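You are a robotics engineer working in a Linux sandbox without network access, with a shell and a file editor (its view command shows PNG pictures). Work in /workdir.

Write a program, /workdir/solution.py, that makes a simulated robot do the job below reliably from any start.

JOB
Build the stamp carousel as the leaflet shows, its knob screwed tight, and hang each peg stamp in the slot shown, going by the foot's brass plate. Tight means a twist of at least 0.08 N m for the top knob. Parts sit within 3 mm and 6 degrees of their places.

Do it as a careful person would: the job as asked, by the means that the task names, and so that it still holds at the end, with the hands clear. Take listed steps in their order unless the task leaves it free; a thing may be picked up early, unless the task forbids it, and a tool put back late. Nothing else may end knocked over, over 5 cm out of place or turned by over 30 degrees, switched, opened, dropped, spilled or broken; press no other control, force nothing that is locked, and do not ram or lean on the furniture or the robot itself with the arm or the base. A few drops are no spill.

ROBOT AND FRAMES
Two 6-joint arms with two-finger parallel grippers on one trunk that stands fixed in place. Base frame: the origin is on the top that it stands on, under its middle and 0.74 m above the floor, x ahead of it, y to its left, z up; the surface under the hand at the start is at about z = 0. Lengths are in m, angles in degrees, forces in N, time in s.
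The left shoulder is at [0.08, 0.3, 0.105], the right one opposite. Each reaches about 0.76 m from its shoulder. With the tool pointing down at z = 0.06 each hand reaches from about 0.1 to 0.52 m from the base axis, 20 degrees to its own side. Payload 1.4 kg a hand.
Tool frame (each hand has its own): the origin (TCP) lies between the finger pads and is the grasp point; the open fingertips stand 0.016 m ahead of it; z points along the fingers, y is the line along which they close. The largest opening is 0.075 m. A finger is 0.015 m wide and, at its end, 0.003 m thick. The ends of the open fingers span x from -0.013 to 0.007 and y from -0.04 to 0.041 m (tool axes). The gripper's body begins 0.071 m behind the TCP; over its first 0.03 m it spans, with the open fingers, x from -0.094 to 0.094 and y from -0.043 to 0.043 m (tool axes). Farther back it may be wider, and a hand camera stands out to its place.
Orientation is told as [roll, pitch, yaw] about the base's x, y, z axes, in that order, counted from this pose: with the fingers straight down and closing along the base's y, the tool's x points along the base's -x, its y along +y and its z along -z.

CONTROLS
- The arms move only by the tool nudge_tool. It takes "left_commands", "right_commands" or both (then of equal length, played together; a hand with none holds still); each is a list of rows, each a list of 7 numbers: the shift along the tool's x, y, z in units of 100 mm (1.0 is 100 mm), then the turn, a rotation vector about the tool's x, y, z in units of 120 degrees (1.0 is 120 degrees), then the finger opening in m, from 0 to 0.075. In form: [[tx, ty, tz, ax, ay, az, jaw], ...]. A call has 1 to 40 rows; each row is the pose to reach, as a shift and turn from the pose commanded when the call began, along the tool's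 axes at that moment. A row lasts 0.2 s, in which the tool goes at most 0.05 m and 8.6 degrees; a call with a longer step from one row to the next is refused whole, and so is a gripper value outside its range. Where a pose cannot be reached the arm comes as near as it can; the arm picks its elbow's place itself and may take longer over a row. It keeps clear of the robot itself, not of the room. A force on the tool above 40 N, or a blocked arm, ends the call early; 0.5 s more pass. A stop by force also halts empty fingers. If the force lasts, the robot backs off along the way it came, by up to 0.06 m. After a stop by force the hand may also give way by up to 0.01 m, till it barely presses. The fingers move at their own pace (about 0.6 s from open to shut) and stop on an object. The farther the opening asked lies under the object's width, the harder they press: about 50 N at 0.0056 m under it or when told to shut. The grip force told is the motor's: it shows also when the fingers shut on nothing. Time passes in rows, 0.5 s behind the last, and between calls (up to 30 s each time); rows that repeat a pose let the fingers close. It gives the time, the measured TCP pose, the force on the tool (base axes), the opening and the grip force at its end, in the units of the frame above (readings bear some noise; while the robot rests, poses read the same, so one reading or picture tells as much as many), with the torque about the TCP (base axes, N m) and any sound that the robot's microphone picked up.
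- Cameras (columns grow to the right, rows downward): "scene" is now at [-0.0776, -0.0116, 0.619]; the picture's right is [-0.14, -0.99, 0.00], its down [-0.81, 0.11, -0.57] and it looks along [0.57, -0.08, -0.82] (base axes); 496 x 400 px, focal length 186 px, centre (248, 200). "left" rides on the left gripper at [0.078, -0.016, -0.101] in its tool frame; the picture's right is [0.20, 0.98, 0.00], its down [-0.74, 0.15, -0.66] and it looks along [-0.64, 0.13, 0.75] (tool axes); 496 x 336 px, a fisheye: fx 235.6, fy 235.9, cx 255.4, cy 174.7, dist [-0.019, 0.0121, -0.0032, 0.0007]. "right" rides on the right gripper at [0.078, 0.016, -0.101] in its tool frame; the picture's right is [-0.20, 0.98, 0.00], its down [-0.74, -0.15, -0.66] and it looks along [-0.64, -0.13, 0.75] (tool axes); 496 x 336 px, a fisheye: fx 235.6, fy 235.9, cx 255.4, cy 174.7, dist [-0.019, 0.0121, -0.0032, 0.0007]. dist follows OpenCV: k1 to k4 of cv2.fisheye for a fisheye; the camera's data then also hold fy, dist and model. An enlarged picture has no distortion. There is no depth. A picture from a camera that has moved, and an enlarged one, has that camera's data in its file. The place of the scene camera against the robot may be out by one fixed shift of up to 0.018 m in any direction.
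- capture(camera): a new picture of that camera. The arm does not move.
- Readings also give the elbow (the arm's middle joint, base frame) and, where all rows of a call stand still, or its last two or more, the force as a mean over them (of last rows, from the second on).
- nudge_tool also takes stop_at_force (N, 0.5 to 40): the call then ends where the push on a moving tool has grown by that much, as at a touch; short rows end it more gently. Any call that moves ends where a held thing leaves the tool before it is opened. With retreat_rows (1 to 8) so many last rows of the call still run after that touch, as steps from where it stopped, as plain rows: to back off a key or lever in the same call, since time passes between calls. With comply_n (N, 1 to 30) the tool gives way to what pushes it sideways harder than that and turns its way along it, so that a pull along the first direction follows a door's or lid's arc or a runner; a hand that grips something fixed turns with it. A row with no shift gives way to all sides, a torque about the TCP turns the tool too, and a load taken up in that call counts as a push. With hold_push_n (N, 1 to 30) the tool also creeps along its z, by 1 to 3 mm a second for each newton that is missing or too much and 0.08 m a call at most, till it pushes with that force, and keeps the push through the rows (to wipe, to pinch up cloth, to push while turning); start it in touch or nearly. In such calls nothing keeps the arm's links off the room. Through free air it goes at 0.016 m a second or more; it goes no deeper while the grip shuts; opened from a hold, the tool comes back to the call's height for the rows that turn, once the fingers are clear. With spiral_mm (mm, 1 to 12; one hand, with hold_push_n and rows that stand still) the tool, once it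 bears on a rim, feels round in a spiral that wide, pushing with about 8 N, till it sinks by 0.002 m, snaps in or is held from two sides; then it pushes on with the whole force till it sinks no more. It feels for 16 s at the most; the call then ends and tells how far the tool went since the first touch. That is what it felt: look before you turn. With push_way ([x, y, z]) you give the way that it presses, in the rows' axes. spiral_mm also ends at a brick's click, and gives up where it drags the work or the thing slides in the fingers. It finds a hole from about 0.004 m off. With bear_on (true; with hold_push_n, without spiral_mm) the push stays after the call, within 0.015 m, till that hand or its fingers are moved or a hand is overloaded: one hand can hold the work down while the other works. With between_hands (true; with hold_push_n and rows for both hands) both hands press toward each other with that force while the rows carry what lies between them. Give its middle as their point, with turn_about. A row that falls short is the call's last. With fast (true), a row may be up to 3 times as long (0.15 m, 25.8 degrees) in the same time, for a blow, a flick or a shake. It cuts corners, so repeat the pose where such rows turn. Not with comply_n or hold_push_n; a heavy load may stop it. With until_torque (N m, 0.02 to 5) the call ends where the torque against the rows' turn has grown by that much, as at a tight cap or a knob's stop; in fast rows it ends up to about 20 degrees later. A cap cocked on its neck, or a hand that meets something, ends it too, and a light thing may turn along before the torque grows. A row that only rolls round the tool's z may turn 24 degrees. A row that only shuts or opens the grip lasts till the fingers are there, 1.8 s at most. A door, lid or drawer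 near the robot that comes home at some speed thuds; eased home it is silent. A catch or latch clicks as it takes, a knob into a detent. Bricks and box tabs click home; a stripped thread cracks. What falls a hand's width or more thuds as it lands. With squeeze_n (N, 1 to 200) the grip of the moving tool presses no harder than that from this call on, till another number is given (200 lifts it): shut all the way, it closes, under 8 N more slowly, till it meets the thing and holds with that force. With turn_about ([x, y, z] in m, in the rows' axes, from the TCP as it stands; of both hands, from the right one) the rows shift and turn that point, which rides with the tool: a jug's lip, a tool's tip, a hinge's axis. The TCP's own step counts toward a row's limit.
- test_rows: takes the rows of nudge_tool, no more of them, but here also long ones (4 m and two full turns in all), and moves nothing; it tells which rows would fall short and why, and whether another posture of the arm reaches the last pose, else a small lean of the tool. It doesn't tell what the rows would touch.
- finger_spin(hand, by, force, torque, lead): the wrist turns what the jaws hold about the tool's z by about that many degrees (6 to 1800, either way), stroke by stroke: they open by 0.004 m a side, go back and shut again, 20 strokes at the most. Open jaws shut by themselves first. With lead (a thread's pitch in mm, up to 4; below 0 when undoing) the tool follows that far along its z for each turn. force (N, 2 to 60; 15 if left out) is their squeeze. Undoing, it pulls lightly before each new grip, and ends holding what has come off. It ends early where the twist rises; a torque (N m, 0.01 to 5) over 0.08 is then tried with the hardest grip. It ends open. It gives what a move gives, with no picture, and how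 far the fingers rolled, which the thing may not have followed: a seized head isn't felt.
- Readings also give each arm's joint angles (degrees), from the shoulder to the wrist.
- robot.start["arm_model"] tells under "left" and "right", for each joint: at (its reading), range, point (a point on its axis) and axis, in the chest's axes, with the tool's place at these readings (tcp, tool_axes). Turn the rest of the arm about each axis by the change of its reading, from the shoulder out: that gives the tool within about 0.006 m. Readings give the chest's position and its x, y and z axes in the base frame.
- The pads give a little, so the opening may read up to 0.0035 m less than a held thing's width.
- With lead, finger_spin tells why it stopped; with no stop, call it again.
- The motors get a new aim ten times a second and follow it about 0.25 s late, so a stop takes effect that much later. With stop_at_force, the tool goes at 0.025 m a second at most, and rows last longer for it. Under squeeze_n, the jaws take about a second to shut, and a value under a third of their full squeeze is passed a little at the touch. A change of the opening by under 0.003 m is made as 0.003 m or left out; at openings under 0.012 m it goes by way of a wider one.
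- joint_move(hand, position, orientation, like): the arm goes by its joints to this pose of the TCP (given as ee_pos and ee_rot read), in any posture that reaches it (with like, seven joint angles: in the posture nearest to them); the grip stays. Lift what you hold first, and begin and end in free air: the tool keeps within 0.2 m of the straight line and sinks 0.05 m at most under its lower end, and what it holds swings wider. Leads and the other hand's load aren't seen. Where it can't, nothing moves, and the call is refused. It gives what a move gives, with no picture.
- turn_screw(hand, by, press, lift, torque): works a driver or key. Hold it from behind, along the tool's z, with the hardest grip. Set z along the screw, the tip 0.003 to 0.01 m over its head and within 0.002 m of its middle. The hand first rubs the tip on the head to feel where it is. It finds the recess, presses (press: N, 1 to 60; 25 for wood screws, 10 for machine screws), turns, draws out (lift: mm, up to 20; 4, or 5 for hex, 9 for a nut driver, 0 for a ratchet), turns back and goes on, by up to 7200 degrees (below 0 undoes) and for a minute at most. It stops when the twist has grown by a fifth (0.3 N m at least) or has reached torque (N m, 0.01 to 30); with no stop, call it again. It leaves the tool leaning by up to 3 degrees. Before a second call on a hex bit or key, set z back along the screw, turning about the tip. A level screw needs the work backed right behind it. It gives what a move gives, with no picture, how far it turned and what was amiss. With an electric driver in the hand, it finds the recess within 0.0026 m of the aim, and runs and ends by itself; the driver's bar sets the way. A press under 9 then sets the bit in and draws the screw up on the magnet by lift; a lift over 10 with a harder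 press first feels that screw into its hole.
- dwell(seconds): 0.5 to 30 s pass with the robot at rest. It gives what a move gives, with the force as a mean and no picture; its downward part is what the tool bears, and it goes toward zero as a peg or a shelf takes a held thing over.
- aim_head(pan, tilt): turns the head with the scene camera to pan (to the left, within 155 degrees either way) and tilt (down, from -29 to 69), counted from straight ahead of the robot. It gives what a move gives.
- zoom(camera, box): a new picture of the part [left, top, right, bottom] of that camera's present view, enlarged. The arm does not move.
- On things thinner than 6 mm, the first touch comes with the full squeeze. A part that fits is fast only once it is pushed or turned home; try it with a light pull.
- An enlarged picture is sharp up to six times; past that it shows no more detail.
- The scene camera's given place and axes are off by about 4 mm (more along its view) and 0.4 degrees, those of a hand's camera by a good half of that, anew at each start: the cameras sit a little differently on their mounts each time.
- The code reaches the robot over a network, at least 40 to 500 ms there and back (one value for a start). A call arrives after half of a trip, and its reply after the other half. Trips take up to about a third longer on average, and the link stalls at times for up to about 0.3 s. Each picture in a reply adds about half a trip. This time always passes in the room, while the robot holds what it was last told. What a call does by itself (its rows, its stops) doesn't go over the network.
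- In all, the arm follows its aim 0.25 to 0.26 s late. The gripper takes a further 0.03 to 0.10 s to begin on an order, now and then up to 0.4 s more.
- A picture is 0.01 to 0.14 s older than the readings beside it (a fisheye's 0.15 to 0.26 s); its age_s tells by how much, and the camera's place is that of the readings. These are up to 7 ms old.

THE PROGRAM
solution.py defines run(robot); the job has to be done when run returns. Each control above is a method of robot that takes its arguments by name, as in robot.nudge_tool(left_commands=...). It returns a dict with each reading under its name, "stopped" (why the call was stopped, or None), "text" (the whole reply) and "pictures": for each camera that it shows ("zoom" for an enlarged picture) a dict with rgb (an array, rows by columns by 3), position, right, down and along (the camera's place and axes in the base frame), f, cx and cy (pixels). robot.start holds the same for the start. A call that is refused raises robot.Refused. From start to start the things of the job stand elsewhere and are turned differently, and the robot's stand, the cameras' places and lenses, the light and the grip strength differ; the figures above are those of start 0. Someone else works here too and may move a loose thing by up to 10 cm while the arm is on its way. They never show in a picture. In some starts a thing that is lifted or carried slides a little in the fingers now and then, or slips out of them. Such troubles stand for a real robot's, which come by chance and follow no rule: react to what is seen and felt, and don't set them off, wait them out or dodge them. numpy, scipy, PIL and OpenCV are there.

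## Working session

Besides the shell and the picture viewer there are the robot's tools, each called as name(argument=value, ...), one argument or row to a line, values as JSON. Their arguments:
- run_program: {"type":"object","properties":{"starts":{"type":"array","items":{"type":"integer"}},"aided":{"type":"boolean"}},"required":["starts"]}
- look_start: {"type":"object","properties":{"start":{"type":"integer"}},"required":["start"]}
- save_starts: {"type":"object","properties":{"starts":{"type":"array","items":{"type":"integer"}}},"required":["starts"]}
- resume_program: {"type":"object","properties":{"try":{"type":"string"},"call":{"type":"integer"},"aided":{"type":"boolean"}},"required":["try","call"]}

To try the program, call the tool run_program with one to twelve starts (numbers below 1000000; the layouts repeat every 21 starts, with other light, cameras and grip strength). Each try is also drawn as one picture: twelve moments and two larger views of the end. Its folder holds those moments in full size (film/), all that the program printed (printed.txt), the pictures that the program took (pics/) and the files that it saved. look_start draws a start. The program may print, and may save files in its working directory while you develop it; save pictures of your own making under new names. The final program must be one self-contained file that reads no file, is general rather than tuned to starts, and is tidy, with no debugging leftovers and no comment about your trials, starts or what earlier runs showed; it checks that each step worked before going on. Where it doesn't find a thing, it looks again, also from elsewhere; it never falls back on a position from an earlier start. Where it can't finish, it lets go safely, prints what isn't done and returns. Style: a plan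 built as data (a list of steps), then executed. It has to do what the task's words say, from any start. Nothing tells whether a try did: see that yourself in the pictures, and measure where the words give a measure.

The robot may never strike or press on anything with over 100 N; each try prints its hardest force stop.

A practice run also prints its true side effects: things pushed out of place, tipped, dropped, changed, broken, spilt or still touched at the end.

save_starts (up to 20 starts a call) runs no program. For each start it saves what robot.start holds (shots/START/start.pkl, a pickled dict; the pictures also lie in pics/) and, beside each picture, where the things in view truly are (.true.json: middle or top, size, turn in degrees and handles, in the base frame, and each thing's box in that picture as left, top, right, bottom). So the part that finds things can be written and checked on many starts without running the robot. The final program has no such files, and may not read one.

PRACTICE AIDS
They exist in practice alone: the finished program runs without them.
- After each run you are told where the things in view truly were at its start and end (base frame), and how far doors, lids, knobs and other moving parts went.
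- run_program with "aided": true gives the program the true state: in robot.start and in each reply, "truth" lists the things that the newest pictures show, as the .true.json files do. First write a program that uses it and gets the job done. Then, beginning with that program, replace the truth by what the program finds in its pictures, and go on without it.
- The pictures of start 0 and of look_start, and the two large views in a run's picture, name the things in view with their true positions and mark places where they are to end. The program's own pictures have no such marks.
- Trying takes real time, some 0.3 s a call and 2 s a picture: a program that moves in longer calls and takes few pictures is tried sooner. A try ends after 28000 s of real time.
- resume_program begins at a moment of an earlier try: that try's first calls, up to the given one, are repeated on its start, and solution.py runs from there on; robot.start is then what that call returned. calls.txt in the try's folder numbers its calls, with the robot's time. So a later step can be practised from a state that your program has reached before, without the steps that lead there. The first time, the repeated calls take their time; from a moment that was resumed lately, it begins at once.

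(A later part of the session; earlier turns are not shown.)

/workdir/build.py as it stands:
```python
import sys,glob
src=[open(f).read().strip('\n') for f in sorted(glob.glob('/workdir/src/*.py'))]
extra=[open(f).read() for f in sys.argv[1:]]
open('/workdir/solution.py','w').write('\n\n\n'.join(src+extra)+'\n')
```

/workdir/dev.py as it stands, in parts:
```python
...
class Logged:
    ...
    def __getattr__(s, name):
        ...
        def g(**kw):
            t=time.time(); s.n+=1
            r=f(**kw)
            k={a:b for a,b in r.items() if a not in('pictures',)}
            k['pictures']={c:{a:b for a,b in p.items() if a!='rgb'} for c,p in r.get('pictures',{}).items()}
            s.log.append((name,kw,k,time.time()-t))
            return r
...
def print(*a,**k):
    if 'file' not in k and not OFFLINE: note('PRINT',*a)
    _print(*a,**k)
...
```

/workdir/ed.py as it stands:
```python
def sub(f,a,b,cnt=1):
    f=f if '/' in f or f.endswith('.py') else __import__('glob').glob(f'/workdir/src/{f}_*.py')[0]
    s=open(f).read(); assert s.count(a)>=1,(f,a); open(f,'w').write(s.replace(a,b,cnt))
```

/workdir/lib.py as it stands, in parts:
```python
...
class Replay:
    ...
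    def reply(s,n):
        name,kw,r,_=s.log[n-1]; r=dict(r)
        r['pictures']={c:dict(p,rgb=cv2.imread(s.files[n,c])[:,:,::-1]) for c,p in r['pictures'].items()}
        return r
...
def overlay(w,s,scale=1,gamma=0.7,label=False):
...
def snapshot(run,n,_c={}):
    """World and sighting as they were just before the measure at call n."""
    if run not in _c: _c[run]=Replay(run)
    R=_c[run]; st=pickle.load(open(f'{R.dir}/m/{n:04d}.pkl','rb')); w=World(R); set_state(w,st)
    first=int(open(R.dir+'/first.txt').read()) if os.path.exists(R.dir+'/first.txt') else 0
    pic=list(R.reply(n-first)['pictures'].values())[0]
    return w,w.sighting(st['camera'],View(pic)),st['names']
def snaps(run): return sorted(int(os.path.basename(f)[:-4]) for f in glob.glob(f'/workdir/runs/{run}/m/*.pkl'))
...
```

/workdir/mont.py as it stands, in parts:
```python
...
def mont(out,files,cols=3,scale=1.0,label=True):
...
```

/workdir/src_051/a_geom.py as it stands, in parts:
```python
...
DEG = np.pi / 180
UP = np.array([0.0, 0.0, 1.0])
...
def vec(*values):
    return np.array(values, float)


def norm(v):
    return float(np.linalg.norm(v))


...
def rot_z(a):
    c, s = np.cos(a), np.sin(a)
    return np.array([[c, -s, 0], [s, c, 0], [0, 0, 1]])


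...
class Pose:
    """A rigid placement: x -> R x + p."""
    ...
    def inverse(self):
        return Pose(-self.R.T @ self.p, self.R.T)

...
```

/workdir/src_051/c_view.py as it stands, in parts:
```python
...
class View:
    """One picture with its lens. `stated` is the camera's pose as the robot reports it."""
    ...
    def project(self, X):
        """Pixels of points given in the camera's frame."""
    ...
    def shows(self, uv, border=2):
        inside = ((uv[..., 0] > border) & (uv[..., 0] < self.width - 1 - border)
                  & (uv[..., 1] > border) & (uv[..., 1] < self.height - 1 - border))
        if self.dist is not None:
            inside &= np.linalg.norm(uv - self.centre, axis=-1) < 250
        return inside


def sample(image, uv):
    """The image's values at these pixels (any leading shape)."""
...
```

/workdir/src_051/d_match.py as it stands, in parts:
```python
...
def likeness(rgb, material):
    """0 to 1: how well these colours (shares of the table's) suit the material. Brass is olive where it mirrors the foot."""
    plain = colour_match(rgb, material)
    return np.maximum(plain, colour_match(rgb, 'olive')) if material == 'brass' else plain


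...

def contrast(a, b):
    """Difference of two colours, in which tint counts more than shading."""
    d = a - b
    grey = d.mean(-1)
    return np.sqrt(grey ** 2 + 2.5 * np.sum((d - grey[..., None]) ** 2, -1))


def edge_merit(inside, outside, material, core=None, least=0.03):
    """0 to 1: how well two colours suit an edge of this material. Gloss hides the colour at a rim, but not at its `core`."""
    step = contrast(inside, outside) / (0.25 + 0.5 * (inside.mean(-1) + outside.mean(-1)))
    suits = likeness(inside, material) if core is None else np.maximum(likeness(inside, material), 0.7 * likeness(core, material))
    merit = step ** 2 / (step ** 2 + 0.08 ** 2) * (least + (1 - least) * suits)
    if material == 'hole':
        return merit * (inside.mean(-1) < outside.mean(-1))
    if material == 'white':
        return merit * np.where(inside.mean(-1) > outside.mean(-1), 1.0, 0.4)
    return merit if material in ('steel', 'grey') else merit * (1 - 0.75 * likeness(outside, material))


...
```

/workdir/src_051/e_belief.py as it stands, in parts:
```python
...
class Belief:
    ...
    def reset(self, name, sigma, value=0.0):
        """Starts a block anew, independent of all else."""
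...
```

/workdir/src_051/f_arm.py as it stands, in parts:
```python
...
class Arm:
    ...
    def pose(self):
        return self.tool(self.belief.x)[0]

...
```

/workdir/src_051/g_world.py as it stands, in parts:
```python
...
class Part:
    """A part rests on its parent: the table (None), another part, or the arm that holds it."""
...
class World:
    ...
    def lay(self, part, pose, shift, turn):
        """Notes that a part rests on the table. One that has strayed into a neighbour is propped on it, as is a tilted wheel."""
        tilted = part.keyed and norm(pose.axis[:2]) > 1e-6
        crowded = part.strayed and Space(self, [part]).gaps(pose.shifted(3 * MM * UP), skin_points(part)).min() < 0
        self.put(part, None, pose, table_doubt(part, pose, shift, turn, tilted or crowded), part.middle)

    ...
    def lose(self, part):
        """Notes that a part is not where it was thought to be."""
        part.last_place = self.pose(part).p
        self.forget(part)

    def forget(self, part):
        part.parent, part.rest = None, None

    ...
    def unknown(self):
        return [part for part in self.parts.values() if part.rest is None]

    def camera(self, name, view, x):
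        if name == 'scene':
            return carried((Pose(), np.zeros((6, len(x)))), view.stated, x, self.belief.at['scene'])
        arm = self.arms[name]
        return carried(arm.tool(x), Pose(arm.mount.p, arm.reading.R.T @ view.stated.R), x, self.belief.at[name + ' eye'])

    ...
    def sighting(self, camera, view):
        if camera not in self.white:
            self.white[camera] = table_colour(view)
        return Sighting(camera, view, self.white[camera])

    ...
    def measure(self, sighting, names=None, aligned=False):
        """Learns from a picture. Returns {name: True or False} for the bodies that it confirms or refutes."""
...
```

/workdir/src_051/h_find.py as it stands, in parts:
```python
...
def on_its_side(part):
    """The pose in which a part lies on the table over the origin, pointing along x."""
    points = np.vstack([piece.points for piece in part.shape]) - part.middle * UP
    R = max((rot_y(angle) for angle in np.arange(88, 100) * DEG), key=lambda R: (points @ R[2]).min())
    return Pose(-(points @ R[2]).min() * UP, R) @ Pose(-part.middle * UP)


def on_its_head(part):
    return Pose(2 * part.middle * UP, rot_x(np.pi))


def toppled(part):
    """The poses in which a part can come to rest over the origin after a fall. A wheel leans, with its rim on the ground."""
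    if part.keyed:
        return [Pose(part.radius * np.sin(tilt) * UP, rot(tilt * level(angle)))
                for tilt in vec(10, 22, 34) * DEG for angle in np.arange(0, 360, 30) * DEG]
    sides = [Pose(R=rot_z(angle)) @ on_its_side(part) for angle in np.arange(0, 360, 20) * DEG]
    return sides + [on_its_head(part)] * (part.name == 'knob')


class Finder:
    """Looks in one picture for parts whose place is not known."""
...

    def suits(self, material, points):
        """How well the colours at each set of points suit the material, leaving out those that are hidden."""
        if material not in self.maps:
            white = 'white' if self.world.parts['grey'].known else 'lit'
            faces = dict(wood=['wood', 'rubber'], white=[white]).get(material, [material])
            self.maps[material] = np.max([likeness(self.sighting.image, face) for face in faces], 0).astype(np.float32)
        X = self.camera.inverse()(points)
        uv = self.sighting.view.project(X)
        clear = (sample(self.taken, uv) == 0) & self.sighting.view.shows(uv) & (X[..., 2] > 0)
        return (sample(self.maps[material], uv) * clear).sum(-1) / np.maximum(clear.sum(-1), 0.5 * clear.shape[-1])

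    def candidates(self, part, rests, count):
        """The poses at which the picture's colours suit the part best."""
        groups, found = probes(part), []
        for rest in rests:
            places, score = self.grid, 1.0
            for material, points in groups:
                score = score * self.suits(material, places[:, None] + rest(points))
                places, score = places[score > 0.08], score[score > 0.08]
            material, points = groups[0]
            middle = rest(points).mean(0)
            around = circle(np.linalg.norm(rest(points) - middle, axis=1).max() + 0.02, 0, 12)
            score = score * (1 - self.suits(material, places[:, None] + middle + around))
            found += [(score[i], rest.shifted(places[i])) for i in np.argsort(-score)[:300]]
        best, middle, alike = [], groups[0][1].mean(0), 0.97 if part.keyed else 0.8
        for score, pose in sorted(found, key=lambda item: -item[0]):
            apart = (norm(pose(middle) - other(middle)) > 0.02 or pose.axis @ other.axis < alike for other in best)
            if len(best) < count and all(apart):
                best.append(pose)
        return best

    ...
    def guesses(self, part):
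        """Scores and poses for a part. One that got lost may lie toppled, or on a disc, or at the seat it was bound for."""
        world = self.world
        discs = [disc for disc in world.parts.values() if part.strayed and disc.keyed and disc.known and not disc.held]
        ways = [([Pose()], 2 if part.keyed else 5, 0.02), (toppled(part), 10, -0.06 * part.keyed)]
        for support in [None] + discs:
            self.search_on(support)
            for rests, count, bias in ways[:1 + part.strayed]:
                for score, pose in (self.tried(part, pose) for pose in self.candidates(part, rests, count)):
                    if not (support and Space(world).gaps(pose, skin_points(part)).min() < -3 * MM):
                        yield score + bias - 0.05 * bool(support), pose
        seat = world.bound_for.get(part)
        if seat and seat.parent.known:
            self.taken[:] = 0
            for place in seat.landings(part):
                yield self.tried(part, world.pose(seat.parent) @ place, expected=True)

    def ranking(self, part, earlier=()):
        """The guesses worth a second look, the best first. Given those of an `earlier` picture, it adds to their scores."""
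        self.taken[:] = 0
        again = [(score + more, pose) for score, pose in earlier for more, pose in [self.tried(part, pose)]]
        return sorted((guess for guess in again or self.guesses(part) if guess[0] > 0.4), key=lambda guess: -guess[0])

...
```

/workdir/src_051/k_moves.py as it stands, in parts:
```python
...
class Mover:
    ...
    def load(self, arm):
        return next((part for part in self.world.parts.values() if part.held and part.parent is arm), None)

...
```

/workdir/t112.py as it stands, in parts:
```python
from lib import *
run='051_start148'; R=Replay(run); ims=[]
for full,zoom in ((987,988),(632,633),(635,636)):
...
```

```bash
cd /workdir && cat src/e_belief.py
```

```text
# ---------------------------------------------------------------- estimation

def covariance(sigma):
    """A list of standard deviations as a covariance matrix; a matrix stays as it is."""
    sigma = np.asarray(sigma, float)
    return sigma if sigma.ndim == 2 else np.diag(sigma ** 2)


class Belief:
    """Named blocks of unknowns with one joint Gaussian."""

    def __init__(self):
        self.x, self.P, self.at = np.zeros(0), np.zeros((0, 0)), {}

    def reset(self, name, sigma, value=0.0):
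        """Starts a block anew, independent of all else."""
        if name not in self.at:
            self.at[name] = slice(len(self.x), len(self.x) + len(sigma))
            self.x, self.P = np.pad(self.x, (0, len(sigma))), np.pad(self.P, (0, len(sigma)))
        at = self.at[name]
        self.x[at], self.P[at], self.P[:, at] = value, 0.0, 0.0
        self.P[at, at] = covariance(sigma)

    def loosened(self, sigmas):
        """The covariance with more doubt in these blocks, given as {name: sigma}."""
        P = self.P.copy()
        for name, sigma in sigmas.items():
            P[self.at[name], self.at[name]] += covariance(sigma)
        return P

    def loosen(self, name, sigma):
        self.P = self.loosened({name: sigma})

    def fade(self, name, share, sigma):
        """Keeps only this share of what is known of a block whose lasting spread is `sigma`."""
        at = self.at[name]
        self.x[at] *= share
        self.P[at] *= share
        self.P[:, at] *= share
        self.loosen(name, np.asarray(sigma) * np.sqrt(1 - share ** 2))


def conditioned(x, P, H, g):
    """Mean and covariance after evidence with information H and pull g, both taken at x."""
    used = np.flatnonzero(np.abs(H).sum(0) > 0)
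    if not len(used):
        return x, P
    H = H[np.ix_(used, used)]
    gain = np.linalg.solve((np.eye(len(used)) + H @ P[np.ix_(used, used)]).T, P[:, used].T).T
    P = P - gain @ H @ P[used]
    return x + gain @ g[used], (P + P.T) / 2


class Tally:
    """How many samples of a body's outline a picture confirms, contradicts and leaves in doubt.

    `share` is that of the samples with an edge. `likeness` gives half for the edge's colour and half for its closeness.
    """

    def __init__(self, found=0.0, against=0.0, vague=0.0, alike=0.0):
        self.found, self.against, self.count = found, against, found + against + vague
        self.share, self.likeness = found / max(self.count, 1e-9), alike / max(self.count, 1e-9)


class Trace:
    """The outline samples of one body in one picture, and how they move with the unknowns."""

    def __init__(self, view, name, pieces, camera, camera_slopes, pose, pose_slopes):
        self.name, self.pieces = name, pieces
        self.uv, self.normal, X, self.glossy = (np.concatenate([getattr(o, key)[o.free] for o in pieces])
                                                for key in ('uv', 'normal', 'X', 'glossy'))
        self.material = np.concatenate([[o.piece.material] * o.free.sum() for o in pieces])
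        self.weight = np.concatenate([np.full(o.free.sum(), min(1.0, o.spacing / 6)) for o in pieces])
        scale = view.f[0] / np.linalg.norm(X, axis=1)
        roughness = np.concatenate([np.full(o.free.sum(), o.piece.roughness) for o in pieces])
        self.blur, self.depth = np.maximum(1.0, roughness * scale), np.maximum(2.5, 2.2 * MM * scale)
        self.leeway, swell = np.maximum(0.9, 0.4 * MM * scale), np.maximum(0.25, SWELL_DOUBT * scale)
        self.swellings = np.array([swell * (self.material == material) for material in np.unique(self.material)]
                                  + [8 * swell * self.glossy]).T
        lens = np.stack([(view.project(X + 1e-6 * e) - self.uv) / 1e-6 for e in np.eye(3)], -1) @ camera.R.T
        arm = camera(X) - pose.p
        self.flow = np.concatenate([lens, np.cross(arm[:, None], lens)], -1)
        self.J = np.einsum('ni,nij->nj', self.normal, self.flow)
        carried = camera_slopes.copy()
        carried[:3] -= skew(pose.p - camera.p) @ camera_slopes[3:]
        self.A = pose_slopes - carried

    def spread(self, P):
        """Root mean square doubt of the samples' places, in pixels."""
        flow = self.flow.reshape(-1, 6)
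        return float(np.sqrt(max(np.mean(np.sum(flow @ (self.A @ P @ self.A.T) * flow, 1)), 0)))

    def search(self, image, reach):
        count = len(self.uv)
        self.offset, self.merit, self.alien = np.zeros((count, 3)), np.zeros((count, 3)), np.zeros(count, bool)
        inside = sample(image, self.uv - self.depth[:, None] * self.normal)
        for material in np.unique(self.material):
            mine = self.material == material
            self.offset[mine], self.merit[mine] = edge_candidates(image, self.uv[mine], self.normal[mine], material, reach,
                                                                  self.depth[mine])
            self.alien[mine] = likeness(inside[mine], material) < (0 if material == 'steel' else 0.03)
        self.alien &= ~self.glossy

    def tally(self):
        found = self.support > 0.15
        vague = np.where((self.material == 'steel') | self.glossy, 0.15, 0.5)
        alike = found * ((self.merit.max(1) > 0.3) + np.exp(-0.5 * (self.nearest / self.leeway) ** 2)) / 2
        return Tally(*(self.weight @ kind for kind in (found, ~found & self.alien, vague * (~found & ~self.alien), alike)))

    def evidence(self, step, blur):
        """Information and pull on the unknowns from the edges near the outline moved by `step`."""
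        miss, blur = self.offset - (self.J @ (self.A @ step))[:, None], np.maximum(self.blur, blur)
        fit = self.merit * np.exp(-0.5 * (miss / blur[:, None]) ** 2)
        self.support, self.nearest = fit.max(1), np.where(self.merit > 0.1, np.abs(miss), np.inf).min(1)
        share = fit / (fit.sum(1, keepdims=True) + 0.08)
        weight = share.sum(1)
        target = (share * self.offset).sum(1) / np.maximum(weight, 1e-9)
        weight = weight * self.weight / (0.55 * blur) ** 2
        J = np.c_[self.J, self.swellings]
        H, g = J.T @ (weight[:, None] * J), J.T @ (weight * target)
        kept = np.linalg.inv(np.eye(len(H)) + H * np.r_[MODEL_DOUBT ** 2, np.ones(len(H) - 6)])
        H, g = (kept @ H)[:6, :6], (kept @ g)[:6]
        return self.A.T @ ((H + H.T) / 2) @ self.A, self.A.T @ g


# What a single picture cannot settle about one body: its shift and turn, and a swelling of its outline.
MODEL_DOUBT, SWELL_DOUBT = np.repeat([0.12 * MM, 0.2 * DEG], 3), 0.1 * MM


def coarse_search(image, traces, P):
    """Tries the widest ways in which the outlines may be off. Gives the best step and the doubt that is left."""
    most = 900 / max(len(traces), 6)
    picks = [np.unique(np.linspace(0, len(t.uv) - 1, int(np.clip(t.weight.sum(), 6, most))).astype(int)) for t in traces]
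    flow = np.concatenate([t.flow[k] @ t.A for t, k in zip(traces, picks)])
    uv, normal, material = (np.concatenate([getattr(t, key)[k] for t, k in zip(traces, picks)])
                            for key in ('uv', 'normal', 'material'))
    used = np.flatnonzero(np.abs(flow).sum((0, 1)) > 0)
    flow, step = flow[:, :, used], np.zeros(len(P))
    for _ in range(5):
        values, vectors = np.linalg.eigh(P[np.ix_(used, used)])
        root = vectors * np.sqrt(np.maximum(values, 0))
        _, size, ways = np.linalg.svd(flow.reshape(-1, len(used)) @ root / np.sqrt(len(uv)), full_matrices=False)
        if size[0] < 2.5:
            break
        pitch = max(2.0, (np.prod(np.maximum(6 * size[:3], 3)) / 2500) ** (1 / 3), 6 * size[0] / 36)
        axes = [np.arange(-int(3 * s / pitch), int(3 * s / pitch) + 1) * pitch / max(s, 1e-9) for s in size[:3]]
        grid = np.stack(np.meshgrid(*axes), -1).reshape(-1, len(axes))
        grid = grid[np.sum(grid ** 2, 1) < 3.2 ** 2]
        modes = root @ ways[:len(axes)].T
        places = uv + flow @ step[used] + np.einsum('nik,hk->hni', flow @ modes, grid)
        score = -0.25 * np.sum(grid ** 2, 1)
        for kind in np.unique(material):
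            mine = material == kind
            across = max(2.0, 0.7 * pitch) * normal[mine]
            merit = edge_merit(sample(image, places[:, mine] - across), sample(image, places[:, mine] + across), kind)
            score += merit.sum(1) * (0.4 if kind in ('steel', 'grey', 'hole') else 1.0)
        reading = np.zeros((len(axes), len(P)))
        reading[:, used] = np.linalg.pinv(root).T.dot(ways[:len(axes)].T).T
        step = step + P @ reading.T @ grid[score.argmax()]
        P = conditioned(step, P, reading.T @ (((size[:3] / (0.6 * pitch)) ** 2)[:, None] * reading), np.zeros(len(P)))[1]
    return step, P


def fit_picture(x0, P0, view, image, camera_of, bodies_of, measured, aligned=False):
    """Fits the outlines of the `measured` bodies to a picture; `aligned` ones need no wide search.

    camera_of(x) gives the camera's pose and slopes; bodies_of(x) gives {name: (shape, pose, slopes)}.
    Returns the new mean and covariance, and a tally for each body in sight.
    """
    def traces_at(x):
        camera, camera_slopes = camera_of(x)
        bodies = bodies_of(x)
        seen = outlines(view, camera, {name: body[:2] for name, body in bodies.items()})
        traces = []
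        for name in measured:
            pieces = [o for o in seen if o.name == name and o.free.any()]
            if sum(o.free.sum() for o in pieces) >= 8:
                traces.append(Trace(view, name, pieces, camera, camera_slopes, *bodies[name][1:]))
        return traces

    x, P, doubt = x0, P0, P0
    traces = traces_at(x)
    if not aligned and any(t.spread(P) > 2.5 for t in traces):
        step, doubt = coarse_search(image, traces, P)
        x = x + step
        traces = traces_at(x)
    for widest, blurs in ((14, (1.0, 0.7, 0.5, 0.35, 0.25)), (5, (0.5, 0.35, 0.25)), (3, (0.3, 0.0, 0.0)))[aligned:]:
        if not traces:
            return x0, P0, {}
        reach = [int(min(3 * t.spread(doubt) + 2, widest - 1) + min(np.median(t.blur) ** 1.5, 2 * np.median(t.blur)))
                 for t in traces]
        for trace, r in zip(traces, reach):
            trace.search(image, r)
        found = x
        for share in blurs:
            parts = [t.evidence(found - x, 0.6 * r * share) for t, r in zip(traces, reach)]
            H, g = sum(p[0] for p in parts), sum(p[1] for p in parts)
            found, P = conditioned(x0, P0, H, g + H @ (x - x0))
        x, last = found, traces
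        if widest > 3:
            traces = traces_at(x)
    return x, P, {t.name: t.tally() for t in last}
```

```bash
cd /workdir && grep -n "toppled\|on_its_head" src/*.py dev.py && cat > p52.py <<'EOF'
from ed import sub
sub('d','''def contrast(a, b):''','''def sameness(inside, outside, material):
    """0 to 1: how well the colour beside a part suits its material too. Deep shade is black, yet lighter than a black part."""
    same = likeness(outside, material)
    return same * np.clip((inside.mean(-1) / (outside.mean(-1) + 0.005) - 0.55) / 0.3, 0, 1) if material == 'black' else same


def contrast(a, b):''')
sub('d',"merit * (1 - 0.75 * likeness(outside, material))","merit * (1 - 0.75 * sameness(inside, outside, material))")
sub('h','''        X = self.camera.inverse()(points)
        uv = self.sighting.view.project(X)
        clear = (sample(self.taken, uv) == 0) & self.sighting.view.shows(uv) & (X[..., 2] > 0)
        return (sample(self.maps[material], uv) * clear).sum(-1) / np.maximum(clear.sum(-1), 0.5 * clear.shape[-1])
''','''        return self.mean_over(points, lambda uv: sample(self.maps[material], uv))

    def mean_over(self, points, value_at):
        """The mean of a value over each set of points, leaving out those that are hidden."""
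        X = self.camera.inverse()(points)
        uv = self.sighting.view.project(X)
        clear = (sample(self.taken, uv) == 0) & self.sighting.view.shows(uv) & (X[..., 2] > 0)
        return (value_at(uv) * clear).sum(-1) / np.maximum(clear.sum(-1), 0.5 * clear.shape[-1])

    def blends_in(self, material, points, around):
        """How much the surroundings of each set of points look like the material too."""
        if material != 'black':
            return self.suits(material, around)
        image = self.sighting.image
        inside = np.median(sample(image, self.sighting.view.project(self.camera.inverse()(points))), 1)[:, None]
        return self.mean_over(around, lambda uv: sameness(inside, sample(image, uv), material))
''')
sub('h','''    def suits(self, material, points):
        """How well the colours at each set of points suit the material, leaving out those that are hidden."""''','''    def suits(self, material, points):
        """How well the colours at each set of points suit the material."""''')
sub('h',"score = score * (1 - self.suits(material, places[:, None] + middle + around))","score = score * (1 - self.blends_in(material, places[:, None] + rest(points), places[:, None] + middle + around))")
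sub('h','''    sides = [Pose(R=rot_z(angle)) @ on_its_side(part) for angle in np.arange(0, 360, 20) * DEG]
    return sides + [on_its_head(part)] * (part.name == 'knob')
''','''    return [Pose(R=rot_z(angle)) @ on_its_side(part) for angle in np.arange(0, 360, 20) * DEG]
''')
sub('h','''        ways = [([Pose()], 2 if part.keyed else 5, 0.02), (toppled(part), 10, -0.06 * part.keyed)]
''','''        ways = [([Pose()], 2 if part.keyed else 5, 0.02)]
        if part.strayed:
            ways += [(toppled(part), 10, -0.06 * part.keyed)] + [([on_its_head(part)], 3, 0)] * (part.name == 'knob')
''')
sub('h',"in ways[:1 + part.strayed]:","in ways:")
EOF
python3 p52.py && cat > t113.py <<'EOF'
from lib import *
run='051_start148'; R=Replay(run); ims=[]
for full,zoom in ((987,988),(632,633),(635,636)):
    w,s,_=snapshot(run,full); w.measure(s); part=w.parts['knob']; middle=w.pose(part)(part.middle*UP); w.lose(part)
    z=w.sighting(s.camera,View(list(R.reply(zoom)['pictures'].values())[0]))
    f=Finder(w,z,middle[:2,None]+vec(-0.045,0.045)); print(zoom,'middle',middle*1e3,'foot',w.pose(w.foot).p*1e3)
    g=f.ranking(part)
    for sc,c in g[:6]: print('  %.2f'%sc,c(part.middle*UP)*1e3,c.axis)
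    if g: w.lay(part,g[0][1],3,10)
    ims.append(overlay(w,z,gamma=0.5)); w.forget(part)
mont('o.png',ims,3,0.8)
EOF
SRC=src_051 python3 t113.py; echo ----; python3 t113.py
```

```text
src/g_world.py:40:        """It got lost at some time, and so it may have toppled or lean on something."""
src/h_find.py:28:def on_its_head(part):
src/h_find.py:32:def toppled(part):
src/h_find.py:38:    return sides + [on_its_head(part)] * (part.name == 'knob')
src/h_find.py:129:        """Scores and poses for a part. One that got lost may lie toppled, or on a disc, or at the seat it was bound for."""
src/h_find.py:132:        ways = [([Pose()], 2 if part.keyed else 5, 0.02), (toppled(part), 10, -0.06 * part.keyed)]
src/j_grips.py:51:        return grips if upright(pose) else [Grip(arm, part, on_its_head(part) @ grip.on_part, grip.width) for grip in grips]
src/j_grips.py:234:    """The other hand, which takes a toppled part by its upper end on the way to a `seat`."""
src/l_look.py:133:        """Looks closely at a part that may have toppled, and again from another side: one outline can suit several poses."""
src/m_work.py:147:        """Passes a part that was picked up toppled to the other hand. Tells whether there was a way to."""
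src/n_plan.py:70:        rest = Pose() if slope > 0.7 else on_its_side(part) if slope > -0.75 else on_its_head(part)
src/n_plan.py:127:        """The easiest way to take a part for its seat. Either end of a toppled collar or sleeve may become the upper one."""
src/n_plan.py:132:        for way_up in [pose, pose @ on_its_head(part)][:1 + part.reversible]:
988 middle [279.59 -29.93  12.9 ] foot [362.63  23.7    0.  ]
  0.44 [278.86 -30.23  12.  ] [0. 0. 1.]
  0.43 [278.88 -30.29  12.  ] [0. 0. 1.]
  0.41 [276.6  -31.69  12.9 ] [0.86 0.51 0.  ]
  0.41 [277.88 -32.97  12.9 ] [-0.82  0.57  0.  ]
633 middle [278.37 -27.54  11.25] foot [326.33  20.22   0.  ]
  0.55 [264.15  12.19  13.51] [-0.87 -0.46 -0.16]
  0.54 [264.25  11.6   13.59] [-0.63 -0.77 -0.02]
  0.50 [263.17   6.56  14.53] [-0.39  0.91  0.13]
  0.49 [261.73   9.74  12.93] [-0.01 -1.    0.05]
  0.47 [261.66   5.38  14.06] [-0.07  1.   -0.02]
  0.47 [261.78   7.55  12.72] [ 0.67 -0.74 -0.02]
636 middle [264.07  10.81  13.97] foot [326.33  20.24   0.  ]
  0.54 [278.93 -27.89  11.07] [-0.01  0.05 -1.  ]
  0.48 [277.35 -26.6   12.9 ] [0.86 0.52 0.  ]
  0.44 [279.65 -29.89  11.53] [0.08 0.04 1.  ]
  0.42 [280.01 -29.74  11.51] [-0.5   0.85  0.15]
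  0.41 [280.44 -30.69  12.1 ] [-0.49  0.86  0.16]
  0.41 [280.9  -28.23  13.1 ] [ 0.96 -0.23 -0.14]
----
988 middle [279.59 -29.91  12.9 ] foot [362.63  23.7    0.  ]
  0.73 [280.33 -29.37  12.  ] [ 0. -0. -1.]
  0.67 [278.87 -30.28  12.  ] [0. 0. 1.]
  0.66 [277.81 -30.86  12.9 ] [0.87 0.49 0.  ]
  0.57 [281.6  -29.59  12.9 ] [-0.38  0.93  0.  ]
  0.55 [277.59 -30.31  12.9 ] [0.98 0.2  0.  ]
  0.55 [278.72 -29.82  12.9 ] [-0.98 -0.21  0.  ]
633 middle [278.3  -27.59  11.16] foot [326.33  20.22   0.  ]
  0.71 [280.36 -29.4   12.  ] [ 0. -0. -1.]
  0.66 [280.07 -29.05  10.98] [0.15 0.11 0.98]
  0.60 [278.36 -31.61  11.83] [ 0.83 -0.56  0.  ]
  0.59 [278.03 -33.53  13.47] [-0.78  0.63 -0.06]
  0.59 [279.97 -34.56  11.14] [-0.36  0.93 -0.09]
  0.56 [279.28 -31.33  12.16] [ 0.08 -0.99 -0.12]
636 middle [264.07  10.81  13.97] foot [326.33  20.23   0.  ]
  0.79 [278.49 -26.83  10.24] [-0.01  0.05 -1.  ]
  0.77 [279.09 -28.47  11.93] [ 0.48 -0.85 -0.21]
  0.73 [282.28 -34.52  14.43] [0.05 0.01 1.  ]
  0.73 [281.08 -31.3   14.34] [ 0.59 -0.8  -0.09]
  0.62 [280.99 -32.67  12.02] [0.9  0.44 0.05]
  0.62 [282.5  -34.85  14.7 ] [-0.45  0.88  0.1 ]
```

View /workdir/o.png

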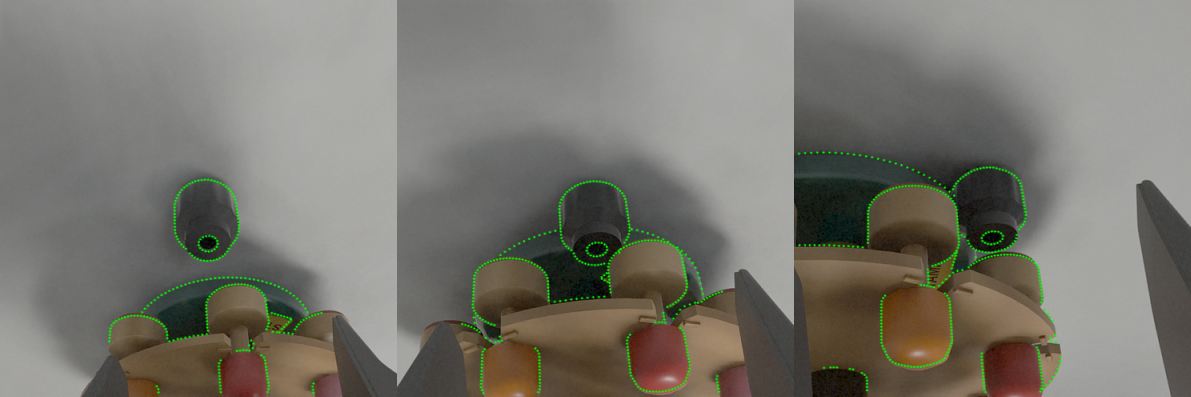

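```bash
cd /workdir && cat > t114.py <<'EOF'
# regression of measure() on black parts: python3 t114.py out.pkl
from lib import *
import random
random.seed(3); out={}
for run in ['051_start140','051_start142','051_start144','051_start146','051_start149']:
    ns=snaps(run); random.shuffle(ns); k=0
    for n in ns:
        st=pickle.load(open(f'runs/{run}/m/{n:04d}.pkl','rb'))
        if st['camera']=='scene': continue
        try: w,s,names=snapshot(run,n)
        except Exception as e: continue
        if names: continue
        v=w.measure(s)
        rec={}
        for nm in ('sleeve1','sleeve2','knob','black'):
            t=w.tallies.get(nm)
            if t and t.count>12: rec[nm]=(w.pose(w.parts[nm]).p,t.share,t.likeness,v.get(nm),w.parts[nm].held,t.count)
        out[run,n]=rec; k+=1
        if k>=60: break
pickle.dump(out,open(sys.argv[1],'wb'))
EOF
(SRC=src_051 timeout 550 python3 t114.py r0.pkl &  timeout 550 python3 t114.py r1.pkl; wait); cat > t115.py <<'EOF'
import pickle,numpy as np
a,b=pickle.load(open('r0.pkl','rb')),pickle.load(open('r1.pkl','rb')); D=[]
for k in a:
    for nm in a[k]:
        if nm in b[k]:
            x,y=a[k][nm],b[k][nm]; d=np.linalg.norm(x[0]-y[0])*1e3; D.append((d,y[1]-x[1],y[2]-x[2],x[4]))
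            if d>0.3 or x[3]!=y[3]: print(k,nm,'%.2f'%d,np.round(x[1:3],2),np.round(y[1:3],2),x[3],y[3],x[4],round(x[5]))
D=np.array(D); print(len(D),D[:,3].sum(),np.percentile(D[:,:3],[1,50,90,99,100],axis=0).round(3))
EOF
python3 t115.py
```

```text
248 32.0 [[ 0.    -0.009 -0.007]
 [ 0.001  0.     0.   ]
 [ 0.009  0.014  0.038]
 [ 0.067  0.068  0.206]
 [ 0.144  0.095  0.398]]
```

```bash
cd /workdir && sed -i "s/\* (part.name == 'knob')/* (part.kind == 'knob')/" src/h_find.py && cat > t116.py <<'EOF'
# false finds of a phantom black part
from lib import *
import random
random.seed(4); out=[]
for run in ['051_start140','051_start142','051_start144','051_start146','051_start149','051_start141']:
    ns=snaps(run); random.shuffle(ns); k=0
    for n in ns:
        st=pickle.load(open(f'runs/{run}/m/{n:04d}.pkl','rb'))
        if st['camera']=='scene' or n<200: continue
        try: w,s,names=snapshot(run,n)
        except Exception as e: continue
        if names or w.unknown(): continue
        w.measure(s)
        for nm in ('knob2','sleeve12'):
            p=Part(nm); w.parts[nm]=p; w.belief.reset(nm,np.zeros(6)); p.last_place=vec(0.3,0,0)
            c=w.pose(w.foot).p
            g=Finder(w,s,c[:2,None]+vec(-0.13,0.13)).ranking(p)
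            out.append((run,n,nm,g[0][0] if g else 0, g[0][1].p if g else None)); del w.parts[nm]
        k+=1
        if k>=8: break
    pickle.dump(out,open(sys.argv[1],'wb'))
EOF
(SRC=src_051 timeout 560 python3 t116.py r0.pkl &  timeout 560 python3 t116.py r1.pkl; wait); python3 - <<'EOF'
import pickle,numpy as np
a,b=pickle.load(open('/workdir/r0.pkl','rb')),pickle.load(open('/workdir/r1.pkl','rb'))
print(len(a),len(b))
for x,y in zip(a,b):
    if max(x[3],y[3])>0.5: print(x[:3],'%.2f %.2f'%(x[3],y[3]),np.round(y[4]*1e3) if y[4] is not None else None)
EOF
```

```text
96 96
('051_start140', 207, 'sleeve12') 0.52 0.46 [347.  99.  11.]
('051_start144', 230, 'knob2') 0.64 0.53 [247.   4.   1.]
('051_start144', 230, 'sleeve12') 0.59 0.60 [261. -24.  13.]
('051_start144', 237, 'sleeve12') 0.50 0.58 [266.  45.  13.]
('051_start149', 334, 'knob2') 0.42 0.54 [283.  30.  14.]
('051_start149', 334, 'sleeve12') 0.60 0.63 [272.   6.  18.]
('051_start141', 272, 'sleeve12') 0.49 0.56 [280.  36.  11.]
('051_start141', 265, 'sleeve12') 0.54 0.51 [284.   8.  -3.]
```

```bash
cd /workdir && python3 build.py && cp -r src src_052 && cp solution.py solution_052_clean.py && awk 'length>130' solution.py | wc -l && wc -l solution.py && python3 -c "import solution" && grep -n "print(\|open(\|pickle\|truth" solution.py; python3 -m pyflakes solution.py 2>/dev/null | head
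```

```text
0
2828 solution.py
2783:                print(f'{name}: {trouble}')
2824:        print('Not done: ' + ', '.join(undone) if undone else 'The carousel is built.')
```

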